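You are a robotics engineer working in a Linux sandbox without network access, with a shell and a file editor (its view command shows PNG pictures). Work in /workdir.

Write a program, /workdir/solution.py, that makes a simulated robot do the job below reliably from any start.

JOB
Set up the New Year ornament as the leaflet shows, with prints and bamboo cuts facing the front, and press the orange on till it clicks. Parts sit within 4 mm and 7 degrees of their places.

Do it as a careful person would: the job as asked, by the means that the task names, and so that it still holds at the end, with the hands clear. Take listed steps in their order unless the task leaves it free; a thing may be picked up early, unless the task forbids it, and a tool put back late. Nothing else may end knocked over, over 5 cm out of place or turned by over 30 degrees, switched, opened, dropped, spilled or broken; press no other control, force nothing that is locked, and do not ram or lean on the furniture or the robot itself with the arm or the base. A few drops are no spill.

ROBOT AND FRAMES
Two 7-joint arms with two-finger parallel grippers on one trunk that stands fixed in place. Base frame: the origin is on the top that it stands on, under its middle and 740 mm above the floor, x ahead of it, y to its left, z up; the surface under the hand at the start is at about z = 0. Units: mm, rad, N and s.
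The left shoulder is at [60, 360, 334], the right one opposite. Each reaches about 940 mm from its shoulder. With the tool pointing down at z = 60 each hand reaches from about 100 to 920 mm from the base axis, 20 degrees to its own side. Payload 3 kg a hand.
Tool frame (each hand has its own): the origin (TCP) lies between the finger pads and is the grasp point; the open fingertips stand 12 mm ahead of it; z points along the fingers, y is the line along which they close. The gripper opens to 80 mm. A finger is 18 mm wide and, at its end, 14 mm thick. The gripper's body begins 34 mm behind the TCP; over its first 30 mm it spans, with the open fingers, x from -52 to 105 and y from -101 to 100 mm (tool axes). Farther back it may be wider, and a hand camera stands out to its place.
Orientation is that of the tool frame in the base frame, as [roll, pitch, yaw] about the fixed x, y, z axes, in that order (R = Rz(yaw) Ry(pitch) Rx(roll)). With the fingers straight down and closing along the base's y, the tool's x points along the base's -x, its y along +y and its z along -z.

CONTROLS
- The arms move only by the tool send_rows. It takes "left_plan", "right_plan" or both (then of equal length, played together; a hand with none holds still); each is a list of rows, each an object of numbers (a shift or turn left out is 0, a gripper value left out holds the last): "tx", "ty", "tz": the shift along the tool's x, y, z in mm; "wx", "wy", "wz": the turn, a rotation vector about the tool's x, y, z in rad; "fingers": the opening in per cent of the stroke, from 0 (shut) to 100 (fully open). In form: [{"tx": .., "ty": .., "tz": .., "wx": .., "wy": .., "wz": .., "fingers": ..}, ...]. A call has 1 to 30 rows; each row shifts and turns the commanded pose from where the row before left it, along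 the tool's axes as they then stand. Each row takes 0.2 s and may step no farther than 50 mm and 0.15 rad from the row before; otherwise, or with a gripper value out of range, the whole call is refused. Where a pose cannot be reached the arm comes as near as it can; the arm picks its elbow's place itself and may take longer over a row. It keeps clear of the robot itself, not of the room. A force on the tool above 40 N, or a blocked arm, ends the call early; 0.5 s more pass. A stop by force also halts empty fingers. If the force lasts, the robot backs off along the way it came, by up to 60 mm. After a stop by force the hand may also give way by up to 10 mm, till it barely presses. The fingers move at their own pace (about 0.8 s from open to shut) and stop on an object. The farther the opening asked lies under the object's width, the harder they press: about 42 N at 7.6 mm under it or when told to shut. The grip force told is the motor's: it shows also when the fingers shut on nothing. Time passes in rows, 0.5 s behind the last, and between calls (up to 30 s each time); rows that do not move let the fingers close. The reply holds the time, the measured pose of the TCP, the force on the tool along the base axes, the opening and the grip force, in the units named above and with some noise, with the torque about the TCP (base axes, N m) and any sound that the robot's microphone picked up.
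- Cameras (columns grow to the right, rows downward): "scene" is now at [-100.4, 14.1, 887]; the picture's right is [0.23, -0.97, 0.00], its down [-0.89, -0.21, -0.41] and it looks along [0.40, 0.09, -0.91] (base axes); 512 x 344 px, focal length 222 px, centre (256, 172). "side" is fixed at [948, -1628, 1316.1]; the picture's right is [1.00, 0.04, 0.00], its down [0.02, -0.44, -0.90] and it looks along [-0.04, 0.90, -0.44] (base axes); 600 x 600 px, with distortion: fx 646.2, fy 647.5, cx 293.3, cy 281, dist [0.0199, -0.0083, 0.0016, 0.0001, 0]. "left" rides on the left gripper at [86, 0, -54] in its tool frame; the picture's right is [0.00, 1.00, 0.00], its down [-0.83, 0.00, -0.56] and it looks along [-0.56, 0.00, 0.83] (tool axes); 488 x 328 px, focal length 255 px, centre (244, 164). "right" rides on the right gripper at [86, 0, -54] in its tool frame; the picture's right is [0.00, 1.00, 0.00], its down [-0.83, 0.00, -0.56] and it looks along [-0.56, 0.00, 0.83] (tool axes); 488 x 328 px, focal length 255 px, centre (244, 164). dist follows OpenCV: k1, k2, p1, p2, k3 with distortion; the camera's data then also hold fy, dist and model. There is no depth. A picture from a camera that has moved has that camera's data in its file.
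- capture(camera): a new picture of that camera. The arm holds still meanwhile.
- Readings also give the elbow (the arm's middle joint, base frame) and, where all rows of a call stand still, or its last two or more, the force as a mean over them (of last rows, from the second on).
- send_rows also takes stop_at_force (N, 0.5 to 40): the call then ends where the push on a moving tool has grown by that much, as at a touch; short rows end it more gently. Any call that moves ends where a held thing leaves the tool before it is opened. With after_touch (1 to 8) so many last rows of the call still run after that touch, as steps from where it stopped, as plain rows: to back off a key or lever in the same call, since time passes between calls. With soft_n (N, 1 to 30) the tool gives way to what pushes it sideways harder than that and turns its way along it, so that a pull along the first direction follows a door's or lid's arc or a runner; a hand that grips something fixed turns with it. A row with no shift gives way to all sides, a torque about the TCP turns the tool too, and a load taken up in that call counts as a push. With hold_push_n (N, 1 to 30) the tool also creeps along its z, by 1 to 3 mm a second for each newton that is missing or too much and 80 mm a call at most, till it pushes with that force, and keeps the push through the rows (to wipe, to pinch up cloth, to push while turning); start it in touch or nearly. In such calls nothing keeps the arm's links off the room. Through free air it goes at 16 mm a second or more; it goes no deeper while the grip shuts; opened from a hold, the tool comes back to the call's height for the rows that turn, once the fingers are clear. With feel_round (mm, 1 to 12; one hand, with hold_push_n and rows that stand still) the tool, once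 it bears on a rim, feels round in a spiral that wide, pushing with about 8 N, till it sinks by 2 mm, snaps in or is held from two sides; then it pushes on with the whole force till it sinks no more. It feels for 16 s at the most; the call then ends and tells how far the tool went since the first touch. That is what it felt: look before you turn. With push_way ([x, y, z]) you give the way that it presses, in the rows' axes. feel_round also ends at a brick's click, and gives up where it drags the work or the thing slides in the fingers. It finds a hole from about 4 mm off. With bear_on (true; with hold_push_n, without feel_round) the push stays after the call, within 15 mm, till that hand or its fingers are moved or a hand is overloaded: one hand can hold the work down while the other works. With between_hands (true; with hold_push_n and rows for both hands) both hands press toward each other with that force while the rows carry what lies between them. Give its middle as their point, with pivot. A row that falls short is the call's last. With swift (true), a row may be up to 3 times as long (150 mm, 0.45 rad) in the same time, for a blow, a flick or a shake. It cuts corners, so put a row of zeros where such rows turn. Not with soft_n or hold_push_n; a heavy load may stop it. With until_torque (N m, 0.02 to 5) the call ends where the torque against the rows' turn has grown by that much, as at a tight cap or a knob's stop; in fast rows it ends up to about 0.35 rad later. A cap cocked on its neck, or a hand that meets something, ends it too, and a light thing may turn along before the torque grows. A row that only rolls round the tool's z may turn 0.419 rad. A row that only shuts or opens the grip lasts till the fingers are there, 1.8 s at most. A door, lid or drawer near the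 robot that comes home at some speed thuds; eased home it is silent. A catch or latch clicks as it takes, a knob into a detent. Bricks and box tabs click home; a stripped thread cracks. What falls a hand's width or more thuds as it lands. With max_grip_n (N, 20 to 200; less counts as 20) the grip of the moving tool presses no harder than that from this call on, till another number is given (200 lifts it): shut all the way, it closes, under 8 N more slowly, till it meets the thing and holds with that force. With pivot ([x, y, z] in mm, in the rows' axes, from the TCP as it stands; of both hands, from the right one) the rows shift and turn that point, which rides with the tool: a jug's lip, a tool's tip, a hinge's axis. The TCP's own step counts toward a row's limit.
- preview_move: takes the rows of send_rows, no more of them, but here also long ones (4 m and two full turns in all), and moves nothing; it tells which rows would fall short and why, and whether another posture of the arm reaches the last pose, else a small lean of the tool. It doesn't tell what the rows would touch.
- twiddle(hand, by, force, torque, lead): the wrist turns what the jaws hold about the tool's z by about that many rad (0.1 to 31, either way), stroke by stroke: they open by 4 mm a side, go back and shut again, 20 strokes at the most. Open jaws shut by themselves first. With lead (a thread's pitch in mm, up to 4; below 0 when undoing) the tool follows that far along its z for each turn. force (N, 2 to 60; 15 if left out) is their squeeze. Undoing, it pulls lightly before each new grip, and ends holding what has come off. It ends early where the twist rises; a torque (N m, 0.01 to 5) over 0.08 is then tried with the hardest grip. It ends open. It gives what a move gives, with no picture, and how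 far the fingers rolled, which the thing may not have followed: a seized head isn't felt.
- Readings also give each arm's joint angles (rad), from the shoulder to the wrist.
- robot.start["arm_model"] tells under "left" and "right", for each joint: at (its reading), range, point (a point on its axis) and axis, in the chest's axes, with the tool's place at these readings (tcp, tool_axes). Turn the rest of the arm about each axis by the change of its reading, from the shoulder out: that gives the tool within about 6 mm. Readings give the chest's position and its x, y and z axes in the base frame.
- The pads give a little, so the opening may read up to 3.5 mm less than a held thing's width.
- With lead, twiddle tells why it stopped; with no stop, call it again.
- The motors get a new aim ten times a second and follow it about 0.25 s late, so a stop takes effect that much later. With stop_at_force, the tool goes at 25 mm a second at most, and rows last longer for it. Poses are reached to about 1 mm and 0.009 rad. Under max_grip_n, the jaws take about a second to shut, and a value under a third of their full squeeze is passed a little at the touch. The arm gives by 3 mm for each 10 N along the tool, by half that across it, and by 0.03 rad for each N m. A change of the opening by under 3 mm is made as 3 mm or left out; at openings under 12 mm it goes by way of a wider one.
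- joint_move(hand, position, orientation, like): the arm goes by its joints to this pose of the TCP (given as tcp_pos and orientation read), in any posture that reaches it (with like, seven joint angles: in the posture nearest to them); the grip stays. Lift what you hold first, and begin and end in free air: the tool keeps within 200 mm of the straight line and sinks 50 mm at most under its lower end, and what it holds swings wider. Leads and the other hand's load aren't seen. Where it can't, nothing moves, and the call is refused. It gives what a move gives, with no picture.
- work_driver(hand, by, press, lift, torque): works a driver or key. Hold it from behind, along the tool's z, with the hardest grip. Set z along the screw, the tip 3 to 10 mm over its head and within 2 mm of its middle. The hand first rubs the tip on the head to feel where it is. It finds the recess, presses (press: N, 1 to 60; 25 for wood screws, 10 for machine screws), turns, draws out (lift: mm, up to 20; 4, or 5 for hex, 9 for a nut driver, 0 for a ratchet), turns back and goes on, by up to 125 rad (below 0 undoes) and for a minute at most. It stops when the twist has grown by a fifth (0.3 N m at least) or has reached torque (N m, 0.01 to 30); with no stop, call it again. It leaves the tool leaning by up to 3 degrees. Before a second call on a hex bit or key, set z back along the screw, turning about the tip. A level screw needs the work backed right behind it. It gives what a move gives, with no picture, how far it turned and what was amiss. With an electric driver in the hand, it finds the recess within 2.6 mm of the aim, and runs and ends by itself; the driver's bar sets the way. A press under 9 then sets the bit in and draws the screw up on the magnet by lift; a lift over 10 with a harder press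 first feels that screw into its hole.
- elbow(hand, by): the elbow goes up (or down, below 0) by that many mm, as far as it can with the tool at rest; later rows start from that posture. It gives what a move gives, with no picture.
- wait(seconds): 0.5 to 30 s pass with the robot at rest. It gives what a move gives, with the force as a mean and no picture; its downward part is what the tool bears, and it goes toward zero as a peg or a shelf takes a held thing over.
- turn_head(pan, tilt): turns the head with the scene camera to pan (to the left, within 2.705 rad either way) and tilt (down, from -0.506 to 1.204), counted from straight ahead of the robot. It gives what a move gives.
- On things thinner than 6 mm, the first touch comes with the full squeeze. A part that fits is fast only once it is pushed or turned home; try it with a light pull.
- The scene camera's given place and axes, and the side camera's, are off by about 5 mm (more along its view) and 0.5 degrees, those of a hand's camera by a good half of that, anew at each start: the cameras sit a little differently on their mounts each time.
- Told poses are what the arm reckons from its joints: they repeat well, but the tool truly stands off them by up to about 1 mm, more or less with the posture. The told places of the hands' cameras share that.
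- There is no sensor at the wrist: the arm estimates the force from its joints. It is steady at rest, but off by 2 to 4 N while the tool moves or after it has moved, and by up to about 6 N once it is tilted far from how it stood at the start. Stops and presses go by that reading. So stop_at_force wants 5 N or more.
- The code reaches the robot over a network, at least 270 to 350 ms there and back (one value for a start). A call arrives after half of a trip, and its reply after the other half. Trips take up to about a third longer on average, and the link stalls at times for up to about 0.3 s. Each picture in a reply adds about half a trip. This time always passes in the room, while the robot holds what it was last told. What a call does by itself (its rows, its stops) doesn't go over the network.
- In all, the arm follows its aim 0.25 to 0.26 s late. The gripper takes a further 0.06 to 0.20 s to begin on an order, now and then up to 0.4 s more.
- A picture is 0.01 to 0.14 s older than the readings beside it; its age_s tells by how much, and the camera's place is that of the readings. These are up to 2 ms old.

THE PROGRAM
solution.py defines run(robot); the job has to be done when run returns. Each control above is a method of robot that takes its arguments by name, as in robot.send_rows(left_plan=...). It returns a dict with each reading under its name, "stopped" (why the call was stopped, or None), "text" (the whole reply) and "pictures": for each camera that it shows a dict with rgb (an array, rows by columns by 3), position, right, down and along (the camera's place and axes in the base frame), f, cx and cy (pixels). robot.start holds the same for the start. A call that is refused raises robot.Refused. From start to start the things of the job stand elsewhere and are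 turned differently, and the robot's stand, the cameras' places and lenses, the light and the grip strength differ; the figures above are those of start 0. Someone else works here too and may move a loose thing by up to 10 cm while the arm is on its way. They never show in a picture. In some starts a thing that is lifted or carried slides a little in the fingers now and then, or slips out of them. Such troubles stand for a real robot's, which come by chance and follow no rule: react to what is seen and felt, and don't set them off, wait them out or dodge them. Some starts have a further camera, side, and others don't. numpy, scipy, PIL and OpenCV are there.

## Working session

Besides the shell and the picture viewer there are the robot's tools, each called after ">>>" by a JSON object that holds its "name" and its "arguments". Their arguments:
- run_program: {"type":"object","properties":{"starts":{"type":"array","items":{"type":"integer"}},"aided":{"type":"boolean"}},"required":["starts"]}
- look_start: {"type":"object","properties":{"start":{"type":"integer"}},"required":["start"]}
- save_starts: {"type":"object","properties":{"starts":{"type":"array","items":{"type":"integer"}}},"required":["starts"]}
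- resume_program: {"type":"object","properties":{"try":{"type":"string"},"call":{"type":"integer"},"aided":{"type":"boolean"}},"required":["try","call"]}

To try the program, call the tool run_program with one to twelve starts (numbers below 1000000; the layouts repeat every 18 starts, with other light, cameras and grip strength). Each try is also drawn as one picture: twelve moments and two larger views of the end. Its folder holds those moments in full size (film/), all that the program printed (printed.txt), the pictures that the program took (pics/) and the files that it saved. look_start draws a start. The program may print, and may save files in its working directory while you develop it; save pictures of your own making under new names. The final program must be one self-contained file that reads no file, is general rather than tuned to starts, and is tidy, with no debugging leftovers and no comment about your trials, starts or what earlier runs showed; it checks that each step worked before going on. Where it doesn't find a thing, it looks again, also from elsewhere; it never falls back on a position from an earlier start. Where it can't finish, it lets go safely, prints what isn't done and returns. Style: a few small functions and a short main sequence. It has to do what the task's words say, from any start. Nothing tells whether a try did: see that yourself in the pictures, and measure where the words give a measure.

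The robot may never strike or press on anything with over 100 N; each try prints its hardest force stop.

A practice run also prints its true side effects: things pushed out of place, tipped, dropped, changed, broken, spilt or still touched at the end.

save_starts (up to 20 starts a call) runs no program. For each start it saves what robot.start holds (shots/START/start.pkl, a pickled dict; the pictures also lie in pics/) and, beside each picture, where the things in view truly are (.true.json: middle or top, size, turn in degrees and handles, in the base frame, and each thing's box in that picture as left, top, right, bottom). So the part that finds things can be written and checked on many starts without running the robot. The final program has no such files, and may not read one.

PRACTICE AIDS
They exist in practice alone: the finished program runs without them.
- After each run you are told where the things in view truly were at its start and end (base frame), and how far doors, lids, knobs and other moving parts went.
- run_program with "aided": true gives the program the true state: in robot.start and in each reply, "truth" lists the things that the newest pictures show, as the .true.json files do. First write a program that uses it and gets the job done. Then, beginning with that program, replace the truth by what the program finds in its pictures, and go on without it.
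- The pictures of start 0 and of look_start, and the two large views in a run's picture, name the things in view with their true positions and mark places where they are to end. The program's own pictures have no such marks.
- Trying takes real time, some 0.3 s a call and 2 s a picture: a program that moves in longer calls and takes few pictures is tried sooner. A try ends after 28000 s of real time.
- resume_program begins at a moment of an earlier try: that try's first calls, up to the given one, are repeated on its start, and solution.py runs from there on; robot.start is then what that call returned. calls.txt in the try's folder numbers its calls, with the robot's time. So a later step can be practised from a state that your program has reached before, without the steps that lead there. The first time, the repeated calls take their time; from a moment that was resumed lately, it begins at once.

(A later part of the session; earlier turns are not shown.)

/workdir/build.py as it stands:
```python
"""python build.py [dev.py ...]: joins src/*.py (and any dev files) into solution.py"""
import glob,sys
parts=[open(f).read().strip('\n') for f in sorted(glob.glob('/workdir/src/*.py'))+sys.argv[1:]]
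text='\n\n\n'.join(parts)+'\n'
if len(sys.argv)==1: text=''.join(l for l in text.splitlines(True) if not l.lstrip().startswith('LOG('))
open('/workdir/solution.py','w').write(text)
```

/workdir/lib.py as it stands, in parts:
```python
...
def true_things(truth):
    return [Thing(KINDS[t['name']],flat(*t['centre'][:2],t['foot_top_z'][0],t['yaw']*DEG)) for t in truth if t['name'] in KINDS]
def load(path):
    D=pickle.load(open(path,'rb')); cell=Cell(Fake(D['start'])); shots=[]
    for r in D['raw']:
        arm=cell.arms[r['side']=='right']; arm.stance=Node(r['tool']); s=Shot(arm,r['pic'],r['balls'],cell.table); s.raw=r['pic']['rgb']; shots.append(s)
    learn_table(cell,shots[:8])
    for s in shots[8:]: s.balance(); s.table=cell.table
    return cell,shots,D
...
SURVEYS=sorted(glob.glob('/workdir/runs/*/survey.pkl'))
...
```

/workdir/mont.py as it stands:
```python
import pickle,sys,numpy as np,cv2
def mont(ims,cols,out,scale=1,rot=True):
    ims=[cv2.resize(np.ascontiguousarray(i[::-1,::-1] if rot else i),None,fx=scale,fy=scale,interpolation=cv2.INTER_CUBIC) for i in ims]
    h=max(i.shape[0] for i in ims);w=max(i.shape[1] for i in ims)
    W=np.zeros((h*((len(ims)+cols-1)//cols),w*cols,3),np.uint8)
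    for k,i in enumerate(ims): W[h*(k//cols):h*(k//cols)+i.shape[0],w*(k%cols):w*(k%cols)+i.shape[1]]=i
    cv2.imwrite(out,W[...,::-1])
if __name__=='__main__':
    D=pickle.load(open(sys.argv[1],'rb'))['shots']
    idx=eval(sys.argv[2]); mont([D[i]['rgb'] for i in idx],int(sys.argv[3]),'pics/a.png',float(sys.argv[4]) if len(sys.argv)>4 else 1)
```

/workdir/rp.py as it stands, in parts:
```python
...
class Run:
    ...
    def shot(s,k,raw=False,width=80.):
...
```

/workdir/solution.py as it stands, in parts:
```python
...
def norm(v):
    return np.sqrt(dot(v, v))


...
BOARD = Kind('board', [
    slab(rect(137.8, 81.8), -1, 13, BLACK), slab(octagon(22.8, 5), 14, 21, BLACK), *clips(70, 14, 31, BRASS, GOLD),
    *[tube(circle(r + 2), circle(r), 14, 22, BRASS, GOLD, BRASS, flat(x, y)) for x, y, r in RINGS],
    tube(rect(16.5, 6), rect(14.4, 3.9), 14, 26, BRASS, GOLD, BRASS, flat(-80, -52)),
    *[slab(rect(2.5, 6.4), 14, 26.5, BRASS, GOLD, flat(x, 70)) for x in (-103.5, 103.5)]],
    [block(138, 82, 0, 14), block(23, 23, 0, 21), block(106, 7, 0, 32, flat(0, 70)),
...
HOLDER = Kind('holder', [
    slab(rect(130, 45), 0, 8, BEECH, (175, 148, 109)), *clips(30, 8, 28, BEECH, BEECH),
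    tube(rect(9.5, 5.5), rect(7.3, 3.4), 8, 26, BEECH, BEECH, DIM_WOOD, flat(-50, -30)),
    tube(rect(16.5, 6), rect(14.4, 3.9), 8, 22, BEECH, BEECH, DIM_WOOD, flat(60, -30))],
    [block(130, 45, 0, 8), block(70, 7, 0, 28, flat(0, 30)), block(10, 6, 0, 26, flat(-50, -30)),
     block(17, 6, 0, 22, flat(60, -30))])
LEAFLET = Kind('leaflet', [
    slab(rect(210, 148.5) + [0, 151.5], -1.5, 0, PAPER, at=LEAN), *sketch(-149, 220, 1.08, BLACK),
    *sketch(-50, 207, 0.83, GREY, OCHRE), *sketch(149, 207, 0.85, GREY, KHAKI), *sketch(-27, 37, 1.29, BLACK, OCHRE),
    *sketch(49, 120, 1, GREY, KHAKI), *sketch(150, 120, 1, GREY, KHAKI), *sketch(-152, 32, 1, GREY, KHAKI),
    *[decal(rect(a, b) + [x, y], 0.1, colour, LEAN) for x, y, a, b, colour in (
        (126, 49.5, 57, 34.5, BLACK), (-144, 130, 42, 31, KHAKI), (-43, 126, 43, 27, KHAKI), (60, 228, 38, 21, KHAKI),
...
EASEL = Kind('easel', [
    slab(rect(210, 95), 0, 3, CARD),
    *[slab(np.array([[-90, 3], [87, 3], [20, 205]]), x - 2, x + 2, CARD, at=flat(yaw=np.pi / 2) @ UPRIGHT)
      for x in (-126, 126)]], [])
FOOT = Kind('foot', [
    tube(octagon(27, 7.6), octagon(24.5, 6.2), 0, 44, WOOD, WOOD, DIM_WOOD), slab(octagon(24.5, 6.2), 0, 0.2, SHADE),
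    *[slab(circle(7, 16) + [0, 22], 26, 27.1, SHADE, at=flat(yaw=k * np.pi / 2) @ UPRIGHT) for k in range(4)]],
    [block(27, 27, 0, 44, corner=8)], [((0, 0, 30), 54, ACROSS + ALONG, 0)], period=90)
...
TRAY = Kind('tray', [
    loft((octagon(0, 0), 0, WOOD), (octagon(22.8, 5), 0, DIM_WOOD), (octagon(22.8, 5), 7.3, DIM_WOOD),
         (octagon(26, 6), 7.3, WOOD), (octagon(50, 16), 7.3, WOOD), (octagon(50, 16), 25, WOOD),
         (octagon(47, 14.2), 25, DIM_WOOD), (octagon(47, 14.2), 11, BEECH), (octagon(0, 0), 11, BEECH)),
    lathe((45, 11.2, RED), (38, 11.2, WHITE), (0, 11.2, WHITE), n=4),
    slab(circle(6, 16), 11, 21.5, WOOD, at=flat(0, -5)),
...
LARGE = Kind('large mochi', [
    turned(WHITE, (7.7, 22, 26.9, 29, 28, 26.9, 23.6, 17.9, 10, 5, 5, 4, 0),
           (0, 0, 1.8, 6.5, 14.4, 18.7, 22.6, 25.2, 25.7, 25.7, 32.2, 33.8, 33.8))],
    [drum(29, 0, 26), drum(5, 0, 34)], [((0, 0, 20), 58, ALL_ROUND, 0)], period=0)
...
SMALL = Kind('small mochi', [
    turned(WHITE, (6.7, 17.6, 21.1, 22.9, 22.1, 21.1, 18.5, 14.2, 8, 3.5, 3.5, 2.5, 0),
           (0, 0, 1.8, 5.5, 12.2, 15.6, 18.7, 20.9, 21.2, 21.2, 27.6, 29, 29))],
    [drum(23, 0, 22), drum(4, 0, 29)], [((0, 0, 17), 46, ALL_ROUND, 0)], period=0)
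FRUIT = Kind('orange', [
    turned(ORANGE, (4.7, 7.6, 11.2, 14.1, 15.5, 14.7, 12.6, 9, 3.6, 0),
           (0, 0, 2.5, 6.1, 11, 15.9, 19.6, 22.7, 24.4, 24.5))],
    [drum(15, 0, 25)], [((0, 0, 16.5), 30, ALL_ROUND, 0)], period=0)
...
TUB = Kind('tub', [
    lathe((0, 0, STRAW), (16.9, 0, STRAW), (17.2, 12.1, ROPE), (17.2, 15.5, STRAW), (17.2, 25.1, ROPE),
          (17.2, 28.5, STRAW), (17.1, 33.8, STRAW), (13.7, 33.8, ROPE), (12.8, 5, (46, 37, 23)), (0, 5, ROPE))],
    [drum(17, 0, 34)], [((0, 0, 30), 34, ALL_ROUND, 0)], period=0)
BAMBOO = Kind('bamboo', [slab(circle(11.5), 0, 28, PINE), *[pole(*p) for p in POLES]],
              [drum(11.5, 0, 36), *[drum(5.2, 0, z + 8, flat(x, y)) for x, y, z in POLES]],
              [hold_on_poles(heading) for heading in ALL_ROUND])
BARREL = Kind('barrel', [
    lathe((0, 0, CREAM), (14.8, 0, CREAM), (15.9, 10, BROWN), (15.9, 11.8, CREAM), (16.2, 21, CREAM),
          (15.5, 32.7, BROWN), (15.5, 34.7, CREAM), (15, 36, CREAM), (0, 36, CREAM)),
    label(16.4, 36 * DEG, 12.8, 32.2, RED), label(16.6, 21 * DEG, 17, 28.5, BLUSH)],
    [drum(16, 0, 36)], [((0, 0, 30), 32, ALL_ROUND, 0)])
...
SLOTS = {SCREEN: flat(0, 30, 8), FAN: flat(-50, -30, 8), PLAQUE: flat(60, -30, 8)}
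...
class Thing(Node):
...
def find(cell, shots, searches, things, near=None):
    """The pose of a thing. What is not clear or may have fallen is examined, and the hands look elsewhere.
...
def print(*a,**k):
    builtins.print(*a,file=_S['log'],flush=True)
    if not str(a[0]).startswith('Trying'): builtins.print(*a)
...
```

>>> {"name": "resume_program", "arguments": {"try": "047_start218", "call": 642, "aided": true}}

```text
start 218: the program ran to its end; ended at 2002 s after 296 calls; force stops 0; side effects: none; picture: runs/050_start218/film.png
truly, at the start (base frame, mm): lacquer board middle [421.0, -51.0, 16.0], turned -84.0 degrees; offering stand foot middle [236.0, -64.0, 22.0], turned -5.0 degrees; offering tray middle [116.0, 150.0, 15.0], turned -7.0 degrees; large mochi middle [452.0, 185.0, 17.0], turned -74.0 degrees; straw tub middle [136.0, -43.0, 17.0], turned -42.0 degrees; bamboo bundle middle [252.0, -367.0, 50.0], turned -58.0 degrees; straw tub middle [346.0, -317.0, 17.0], turned -119.0 degrees; bamboo bundle middle [350.0, -401.0, 50.0], turned -155.0 degrees; sake barrel middle [215.0, -213.0, 18.0], turned 167.0 degrees; gold screen middle [506.0, -455.0, 71.0], turned -76.0 degrees; red fan middle [436.0, -421.0, 61.0], turned -76.0 degrees; greeting plaque middle [462.0, -528.0, 41.0], turned -76.0 degrees; leaflet middle [675.0, -51.0, 133.0], turned -103.0 degrees; ornament holder middle [477.0, -462.0, 14.0], turned -76.0 degrees
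truly, at the end (base frame, mm): lacquer board middle [399.0, -40.0, 16.0], turned -73.0 degrees; offering stand foot middle [399.0, -40.0, 36.0], turned 16.0 degrees; offering tray middle [399.0, -40.0, 65.0], turned -74.0 degrees; large mochi middle [394.0, -42.0, 79.0], turned -130.0 degrees; small mochi middle [394.0, -41.0, 102.0], turned 68.0 degrees; straw tub middle [136.0, -43.0, 17.0], turned -42.0 degrees; bamboo bundle middle [252.0, -367.0, 50.0], turned -58.0 degrees; straw tub middle [346.0, -317.0, 17.0], turned -119.0 degrees; bamboo bundle middle [350.0, -401.0, 50.0], turned -155.0 degrees; sake barrel middle [215.0, -213.0, 18.0], turned 167.0 degrees; gold screen middle [469.0, -19.0, 77.0], turned -73.0 degrees; red fan middle [436.0, -30.0, 115.0], turned -74.0 degrees; greeting plaque middle [462.0, -528.0, 41.0], turned -76.0 degrees; toy orange middle [394.0, -41.0, 121.0], turned -88.0 degrees
```

>>> {"name": "resume_program", "arguments": {"try": "043_start202", "call": 581, "aided": true}}

```text
start 202: the program ran to its end; ended at 3291 s after 832 calls; force stops 0; side effects: ny orange is still touched; picture: runs/051_start202/film.png
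truly, at the start (base frame, mm): lacquer board middle [353.0, 9.0, 16.0], turned -87.0 degrees; offering stand foot middle [506.0, 79.0, 22.0], turned -170.0 degrees; offering tray middle [195.0, 221.0, 15.0], turned 91.0 degrees; large mochi middle [372.0, 398.0, 17.0], turned 150.0 degrees; small mochi middle [192.0, 66.0, 15.0], turned -141.0 degrees; straw tub middle [164.0, -22.0, 17.0], turned -158.0 degrees; bamboo bundle middle [330.0, -241.0, 50.0], turned -43.0 degrees; straw tub middle [233.0, -364.0, 17.0], turned 155.0 degrees; bamboo bundle middle [446.0, -254.0, 50.0], turned -94.0 degrees; sake barrel middle [392.0, -361.0, 18.0], turned -64.0 degrees; gold screen middle [579.0, -315.0, 71.0], turned -78.0 degrees; red fan middle [510.0, -279.0, 61.0], turned -78.0 degrees; greeting plaque middle [533.0, -387.0, 41.0], turned -78.0 degrees; toy orange middle [445.0, 335.0, 12.0], turned -91.0 degrees; leaflet middle [671.0, 174.0, 133.0], turned -87.0 degrees; ornament holder middle [550.0, -322.0, 14.0], turned -78.0 degrees
truly, at the end (base frame, mm): lacquer board middle [353.0, 9.0, 16.0], turned -87.0 degrees; offering tray middle [353.0, 9.0, 65.0], turned -87.0 degrees; large mochi middle [348.0, 9.0, 79.0], turned 66.0 degrees; small mochi middle [348.0, 9.0, 102.0], turned -8.0 degrees; straw tub middle [164.0, -22.0, 17.0], turned -158.0 degrees; bamboo bundle middle [330.0, -241.0, 50.0], turned -43.0 degrees; straw tub middle [233.0, -364.0, 17.0], turned 155.0 degrees; bamboo bundle middle [446.0, -254.0, 50.0], turned -94.0 degrees; sake barrel middle [392.0, -361.0, 18.0], turned -64.0 degrees; gold screen middle [426.0, 12.0, 77.0], turned -87.0 degrees; red fan middle [391.0, 11.0, 115.0], turned -87.0 degrees; greeting plaque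 middle [533.0, -387.0, 41.0], turned -78.0 degrees; toy orange middle [96.0, 808.0, 570.0], turned -35.0 degrees
Not done, as the orange is nowhere to be seen: orange
```

```bash
cd /workdir && cut -c1-170 runs/051_start202/log.txt | head -40; cut -c1-150 runs/050_start218/log.txt | grep -v guesses | head -50; sed -n 1,140p src/f_motion.py
```

```text
        find orange 0.60 [  0.    0.    1.  421.4 652.5   0. ] 
        examine orange -2.00 [ -0.2  -1.    0.  451.9 618.  -21.2] 
        find orange 0.64 [  1.    0.2  -0.1 461.7 155.3  20.4] 
        examine orange -1.78 [  0.6   0.4  -0.7 406.9 123.7  -5.7] 
        find orange 0.65 [ -0.8  -0.4   0.5 473.8 150.5   8.7] 
        examine orange -1.57 [ -0.7  -0.1  -0.7 423.3  93.3   1.1] 
        find orange 0.76 [ -0.    0.    1.  663.8 402.1  -0. ] 
        examine orange 0.00 [  0.    0.    1.  610.8 358.7   0. ] 
        find orange 0.63 [ -0.1  -1.   -0.1  15.3 450.9  15.2] 
        examine orange -1.65 [ -0.2  -0.7   0.7  51.9 443.2 -20.2] 
        find orange 0.63 [ -0.1  -1.   -0.1  15.3 450.9  15.2] 
        examine orange -1.41 [  0.    0.    1.    3.2 402.7 -19.8] 
        find orange 0.63 [ -0.1  -1.   -0.1  15.3 450.9  15.2] 
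        examine orange -1.74 [  0.    0.   -1.    3.2 410.1  -0.7] 
        find orange 0.65 [   0.    -0.     1.   429.  -104.1    0. ] 
        examine orange -0.01 [ -0.6  -0.7  -0.4 385.2 -26.   40.1] 
        find orange 0.60 [   0.     0.     1.    94.7 -574.    -0. ] 
        examine orange 0.00 [   0.     0.     1.    94.7 -574.    -0. ] 
        find orange 0.53 [  0.    0.    1.  671.2 355.3   0. ] 
        examine orange -2.00 [  0.    1.    0.  635.6 371.  -22.3] 
        find orange 0.50 [  0.    0.    1.  116.  189.2   0. ] 
        examine orange 0.00 [  0.    0.    1.  116.  189.2   0. ] 
        TROUBLE the orange is nowhere to be seen c222
Trying again, as the orange is nowhere to be seen.
        find orange 0.50 [  0.    0.    1.  775.9 127.7   0. ] 
        examine orange 0.00 [  0.    0.    1.  775.9 127.7   0. ] 
        find orange 0.52 [  0.    0.    1.  386.3 448.3  -0. ] 
        examine orange 0.00 [  0.    0.    1.  386.3 448.3  -0. ] 
        find orange 0.50 [  0.   -0.    1.  773.3  53.5   0. ] 
        examine orange -1.76 [ -0.7  -0.7  -0.2 747.1  77.9  18.5] 
        find orange 0.60 [ -0.   -0.    1.  623.6 584.1  -0. ] 
        examine orange -2.00 [  0.6  -0.4  -0.7 660.3 611.4 -11.9] 
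        find orange 0.74 [ -0.   -0.    1.  625.5 573.2  -0. ] 
        examine orange -2.00 [  0.8   0.5   0.2 631.9 599.2 -24. ] 
        find orange 0.54 [ -0.    0.    1.  114.7 234.   -0. ] 
        examine orange -2.00 [  0.9  -0.5   0.   49.1 292.4 -18.7] 
        find orange 0.72 [   0.7   -0.5   -0.5  421.  -276.5   16. ] 
        examine orange 0.16 [   0.6    0.3    0.7  426.6 -284.2  107.1] 
        find orange 0.62 [   0.    -0.     1.    97.  -606.9   -0. ] 
        examine orange -2.00 [   1.     0.2    0.   101.  -647.   -22.3] 
        find orange 1.22 [ -0.   -1.    0.3 513.7  48.6   9.3] 
        examine orange 1.10 [  0.    0.    1.  512.7  37.9   0. ] 
  1 c13 t27 orange found again  miss   
        TROUBLE no hand has room for the orange c13
Trying again, as no hand has room for the orange.
        find orange 1.19 [ -0.2   0.6   0.8 516.5  31.2   4.5] 
        examine orange 1.14 [ -0.1   0.   -1.  514.   37.3  24.7] 
  2 c29 t62 orange found again  miss   
  3 c35 t115 board take merit 1.43 l0.98/274 miss  err [ 0.1 -0.5 -0.8] yaw -0 tilt 0/0 
  4 c38 t119 board take merit 1.39 l0.98/162 miss  err [ 0.3 -0.5 -0.2] yaw -0 tilt 0/0 
  5 c41 t121 board take merit 1.30 l0.96/93 miss  err [ 0.2 -0.6 -0.1] yaw -0 tilt 0/0 
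  6 c42 t123 board gripped left 11.7 of 12.0 pitch 10 cost 70  miss   
        shift from [421.2 -51.5] -84 to [399.3 -38.9] -72 force [ 1.7 -1.7  0.9] 
        find board 1.16 [ -0.   -0.    1.  399.3 -41.1   0. ] 
        examine board 1.26 [  0.    0.    1.  399.4 -41.2   0. ] 
  7 c61 t158 board found again  miss   
  8 c67 t169 orange take merit 1.22 l0.82/101 miss  err [-1.6 -1.  -0.4] yaw 0 tilt 177/180 
  9 c70 t172 orange take merit 1.33 l0.91/162 miss  err [-1.6 -1.2 -0. ] yaw -0 tilt 177/180 
 10 c73 t175 orange take merit 0.88 l0.58/210 miss  err [-0.2 -0.7  1.3] yaw 0 tilt 178/180 
 11 c74 t177 orange gripped left 29.4 of 30.0 pitch 0 cost 73  miss   
        draw out 0, pinch 0.0 -> 0.0 
 12 c81 t194 orange set down at [369.3 234.6  29.5] tilt 119  miss   
    stopped: send_rows stopped in row 7 (le d): the  n the tool changed by as much as was asked; the c
        find orange 1.35 [ -0.    0.   -1.  347.4 246.9  24.1] 
        examine orange 1.20 [ -0.   -0.    1.  347.5 247.1   0. ] 
 13 c102 t232 orange found again  miss   
 14 c109 t244 orange take merit 1.04 l0.66/67 miss  err [ 0.6 -0.7  0.2] yaw -0 tilt 0/180 
 15 c112 t248 orange take merit -0.81 l0.00/116 miss  err [-36.4  51.2   0. ] yaw -0 tilt 0/180 
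        TROUBLE the orange is not where it was c112
Trying again, as the orange is not where it was.
        find orange 1.34 [  0.    0.   -1.  385.2 194.6  24.5] 
        examine orange 1.20 [ -0.1   0.   -1.  385.2 194.3  25.3] 
 16 c139 t286 orange found again  miss   
 17 c147 t308 orange take merit 1.07 r0.64/126 miss  err [ 0.5 -0.3  0.7] yaw 0 tilt 177/180 
 18 c150 t312 orange take merit 1.10 r0.65/162 miss  err [ 0.6 -0.3  0.7] yaw 0 tilt 179/180 
 19 c153 t315 orange take merit 0.86 r0.78/141 miss  err [ 0.6 -0.2  0.8] yaw -0 tilt 179/180 
 20 c154 t316 orange gripped right 29.1 of 30.0 pitch 30 cost 62  miss   
        draw out 0, pinch 0.0 -> 0.0 
 21 c161 t332 orange set down at [360.  227.8  24.7] tilt 91  miss   
        find orange 1.36 [ -0.    0.5  -0.9 359.8 251.2  23.3] 
        examine orange 1.37 [  0.    0.5  -0.9 360.1 251.2  23.4] 
 22 c186 t393 orange found again  miss   
 23 c199 t436 orange take merit 1.05 r0.62/117 miss  err [-0.3 -0.2 -0.5] yaw -0 tilt 153/154 
 24 c202 t442 orange take merit 1.04 r0.61/112 miss  err [-0.3  0.  -0.3] yaw 0 tilt 153/154 
 25 c205 t446 orange take merit 1.05 r0.82/147 miss  err [-0.3  0.8  0.4] yaw 0 tilt 153/154 
 26 c206 t448 orange gripped right 29.4 of 30.0 pitch 50 cost 53  miss   
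        draw out 0, pinch 0.0 -> 0.0 
 27 c213 t466 orange set down at [371.6 240.   20.3] tilt 71  miss   
        find orange 1.31 [ -0.4  -0.2   0.9 381.8 239.9   1.3] 
        examine orange 1.28 [ -0.    0.    1.  378.  238.1  -0. ] 
# ---------------------------------------------------------------- moving

FREE_AIR = 90  # the arms travel above this, over any loose part wherever it may be
ABOVE_ALL = 280  # and above this while the tall things are not yet found
MARGIN = 18
GRIP, TOUCH, BUMP = 25, 7, 12  # N
PARKED = np.array([-1.5, -0.4, 0, 1.9, 0, 1.5, -0.8])
JOINT_WEIGHTS = np.array([1, 1, 0.8, 1, 0.6, 0.6, 0.3])
MAST = [drum(58, 0, 60), block(96, 32, 0, 110, flat(-20)), drum(40, 0, 680, pose((-10, 0, 100), (0, -0.19, 0))),
        drum(110, 740, 980, flat(-120))]


class Arm(Linkage):
    """An arm's readings, its camera, and what it holds."""

    def __init__(self, start, side):
        super().__init__(start, side)
        self.side, self.slip, self.load, self.span, self.way_out = side, Node(), None, 0, []
        self.refused, self.balked = collections.deque(maxlen=6), collections.deque(maxlen=6)  # postures
        self.note(start)
        picture = start['pictures'][side]
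        axes = Rotation.from_matrix(np.transpose([picture[k] for k in ('right', 'down', 'along')])).as_matrix()
        self.mount = Node(inv(self.tool) @ frame(axes, picture['position']))
        self.aim, self.gain = self.tool, np.ones(3, np.float32)
        base = flat(*self.points[0, :2])
        self.base = [drum(104, 0, 180, base), drum(85, 0, 280, base), block(110, 110, 0, 80, base @ flat(-70), 60)]

    def note(self, reply):
        """Takes up the readings. `tool` is where the joints put the tool, `stance` where the pictures do."""
        def read(name):
            return np.array(reply[f'{self.side}_{name}'])
        self.tool = frame(Rotation.from_euler('xyz', read('orientation')).as_matrix(), read('tcp_pos'))
        self.q, self.width, self.force = read('joint angles'), float(read('gripper_width')), read('wrist_force')
        self.stance = self.slip.parent = Node(self.tool)

    def reckoned(self, tool):
        """The reading at which the tool will truly have this pose, going by the last fit."""
        return self.tool @ inv(self.stance.T) @ tool

    def nearest(self, Q):
        """Of each fan of postures, the one that is most like the present one."""
        best = np.nan_to_num(norm(Q - self.q), nan=np.inf).argmin(-1)
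        return np.take_along_axis(Q, best[..., None, None], -2)[..., 0, :]

    def dazzled(self):
        """Whether its camera is so bright that pale things no longer show."""
        return self.gain.max() > 1.45

    def firm(self):
        """Whether the fingers still hold the load by about the width at which they took it."""
        return self.width > self.span - 6

    def balking(self, q):
        """The dislike for postures with the wrist beside the arm's own base, or where the arm has not got before."""
        def wrist(q):
            return self.forward(q)[1][..., 13, :2]
        return (np.exp(np.minimum(240 - norm(wrist(q) - self.points[0, :2]), 60) / 20)
                + sum(8 * np.exp(-(norm(wrist(q) - wrist(p)) / 60) ** 2) for p in [*self.balked, *self.refused]))

    def rough_hand(self):
        return np.vstack([ROUGH_HAND, carried(self.load.T, bulk(self.load))]) if self.load else ROUGH_HAND

    def rough_balls(self, q):
        tool, links = self.forward(q)
        return np.concatenate([links, carried(tool, self.rough_hand())], -2)


def bulk(thing):
    """A few balls that cover a thing."""
    return balls(8, np.unique((np.vstack([thing.shape.corners, thing.shape.dots[:40]]) / 12).round(), axis=0) * 12)


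class Cell:
    """The robot and the things known to stand around it."""

    def __init__(self, robot):
        self.robot, self.things, self.board, self.holder, self.leaflet = robot, [], None, None, None
        self.floor, self.heard, self.clock = ABOVE_ALL, '', robot.start['clock']
        self.table = ConvexHull(grid((-40, 800), (-740, 740))).equations
        self.arms = [Arm(robot.start, side) for side in ('left', 'right')]
        self.body = MAST + self.arms[0].base + self.arms[1].base  # with the berth that the robot gives itself

    def other(self, arm):
        return self.arms[arm is self.arms[0]]

    def call(self, control, **arguments):
        """Uses a control, and notices when a held thing has slipped out. Gives why it was stopped, if it was."""
        try:
            reply = getattr(self.robot, control)(**arguments)
        except self.robot.Refused as refusal:
            raise NoWay(f'{control} was refused: {refusal}') from None
        self.heard, self.clock = self.heard + str(reply.get('heard', '')), reply['clock']
        for arm in self.arms:
            arm.note(reply)
        for arm in self.arms:
            if arm.load and arm.width < 0.35 * arm.span:
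                self.lose_load(arm)
            if arm.load and 'left the tool' in str(reply['stopped']):
                self.grip(arm, 0)  # it may still hang in the fingers
        return reply['stopped']

    def lose_load(self, arm):
        thing, arm.load = arm.load, None
        thing.attach(None, flat(*arm.tool[:2, 3]))
        self.grip(arm, arm.width + 14)
        for each in self.arms:
            each.aim = each.tool
        raise Lost(thing)

    def blocks(self, without=()):
        left_out = [*without, *(arm.load for arm in self.arms)]
        return [b for thing in self.things if thing not in left_out for b in thing.blocks()]

    def shoot(self, *arms):
        """Pictures from these hands, once they have come to rest."""
        self.call('wait', seconds=0.5)
        spheres = [part for a in self.arms
                   for part in (a.forward(a.q)[1], carried(a.tool, HAND_BODY), finger_balls(a.tool, a.width))]
        spheres += [balls(80, np.linspace(a.points[0] * [1, 1, 0], a.points[0], 5)) for a in self.arms]
        spheres = np.vstack([*spheres, balls(60, [[0, 0, 20], [0, 0, 90]])])
        pictures = [self.robot.capture(camera=arm.side)['pictures'][arm.side] for arm in arms]
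        shots = [Shot(arm, picture, spheres, self.table) for arm, picture in zip(arms, pictures)]
        for shot in shots:
            shot.balance()
        return shots

    def slide(self, arm, tool, step=40, **options):
        """Moves the tool in a straight line. Gives why it was stopped, if it was."""
        start, way = arm.aim, twist(inv(arm.aim) @ tool).reshape(2, 3)
        count, rows = int(max(norm(way) / (step, 0.1))) + 1, []
        for k in range(1, count + 1):
            row = twist(inv(arm.aim) @ start @ pose(*way * k / count))
            row = np.r_[row[:3].round(1), row[3:].round(3)]
            arm.aim = arm.aim @ pose(row[:3], row[3:])
            rows.append(dict(zip(('tx', 'ty', 'tz', 'wx', 'wy', 'wz'), row.tolist())))
        for k in range(0, count, 30):
            if stopped := self.call('send_rows', **{f'{arm.side}_plan': rows[k:k + 30]}, **options):
                arm.aim = start @ pose(*way * (apply(inv(start), arm.tool[:3, 3]) @ way[0]) / (way[0] @ way[0] + 1e-3))
                break
        if (apart(arm.aim, arm.tool) > (2.5, 0.03)).any():
```

```bash
cd /workdir && export OMP_NUM_THREADS=1 OPENBLAS_NUM_THREADS=1 && echo "grips in the 202 resume: $(grep -c 'gripped\|take merit' runs/051_start202/log.txt)"; python build.py && grep -c LOG solution.py; awk 'length>120' solution.py | wc -l; python -c "import solution" && cp solution.py old/solution_052.py && rm -rf old/src_052 && cp -r src old/src_052; (timeout 75 python t34.py 15 > o1.txt 2>&1 &) ; timeout 70 python - <<'E'
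from lib import *
cell,shots,D=load(SURVEYS[-1]); T=true_things(D['truth']); t0=time.time()
things=cell.things=[t for t in T if t.kind in (BOARD,HOLDER,LEAFLET,*SLOTS)]
cell.leaflet=[t for t in things if t.kind is LEAFLET][0]; things.append(Thing(EASEL,parent=cell.leaflet))
cell.look=lambda *a,**k:[]
for kind in (TRAY, FOOT, LARGE, SMALL, FRUIT, BAMBOO, BAMBOO, BARREL, TUB, TUB):
    things.append(Thing(kind, find(cell, shots, [(standing, kind)], things)))
    print(kind.name, round(min([norm(t.T[:2,3]-things[-1].T[:2,3]) for t in T if t.kind is kind],default=-1),1), round(time.time()-t0),flush=True)
E
cat o1.txt
```

```text
grips in the 202 resume: 0
0
0
tray 10.5 11
foot 15.6 17
large mochi 5.0 20
small mochi 5.1 22
orange 5.1 23
bamboo 13.6 31
layout 15
   370 moves, 43 s
Traceback (most recent call last):
  File "<stdin>", line 7, in <module>
  File "/workdir/_joined.py", line 1265, in find
    raise Trouble(f'the {name} is nowhere to be seen')
_joined.Trouble: the bamboo is nowhere to be seen
```

```bash
cd /workdir && export OMP_NUM_THREADS=1 OPENBLAS_NUM_THREADS=1 && cat > t168.py <<'E'
from rp import *
r=Run(sys.argv[1]); cell=r.cell; T=cell.things; t0=time.time(); shots=[r.shot(k) for k in list(r.pics)[:16]]
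things=cell.things=[t for t in T if t.kind in (BOARD,HOLDER,LEAFLET,*SLOTS)]
things.append(Thing(EASEL,parent=cell.leaflet))
cell.look=lambda *a,**k:[]
for kind in (TRAY, FOOT, LARGE, SMALL, FRUIT, BAMBOO, BAMBOO, BARREL, TUB, TUB):
    things.append(Thing(kind, find(cell, shots, [(standing, kind)], things)))
    print(kind.name, round(min([norm(t.T[:2,3]-things[-1].T[:2,3]) for t in T if t.kind is kind],default=-1),1), round(time.time()-t0),end='; ',flush=True)
print()
E
timeout 80 python t168.py 047_start220 > o1.txt 2>&1 & timeout 80 python t168.py 043_start203 > o2.txt 2>&1; wait; cat o1.txt o2.txt; cmp solution.py old/solution_052.py
```

```text
tray 0.8 7; foot 0.3 11; large mochi 0.3 13; small mochi 0.5 15; orange 1.1 17; bamboo 0.4 20; bamboo 1.4 22; barrel 1.4 25; tub 0.7 27; tub 0.9 29; 
tray 1.8 5; foot 0.4 9; large mochi 1.6 11; small mochi 1.3 12; orange 0.8 14; bamboo 1.2 19; bamboo 0.9 23; barrel 1.1 26; tub 0.9 29; tub 1.7 30; 
```

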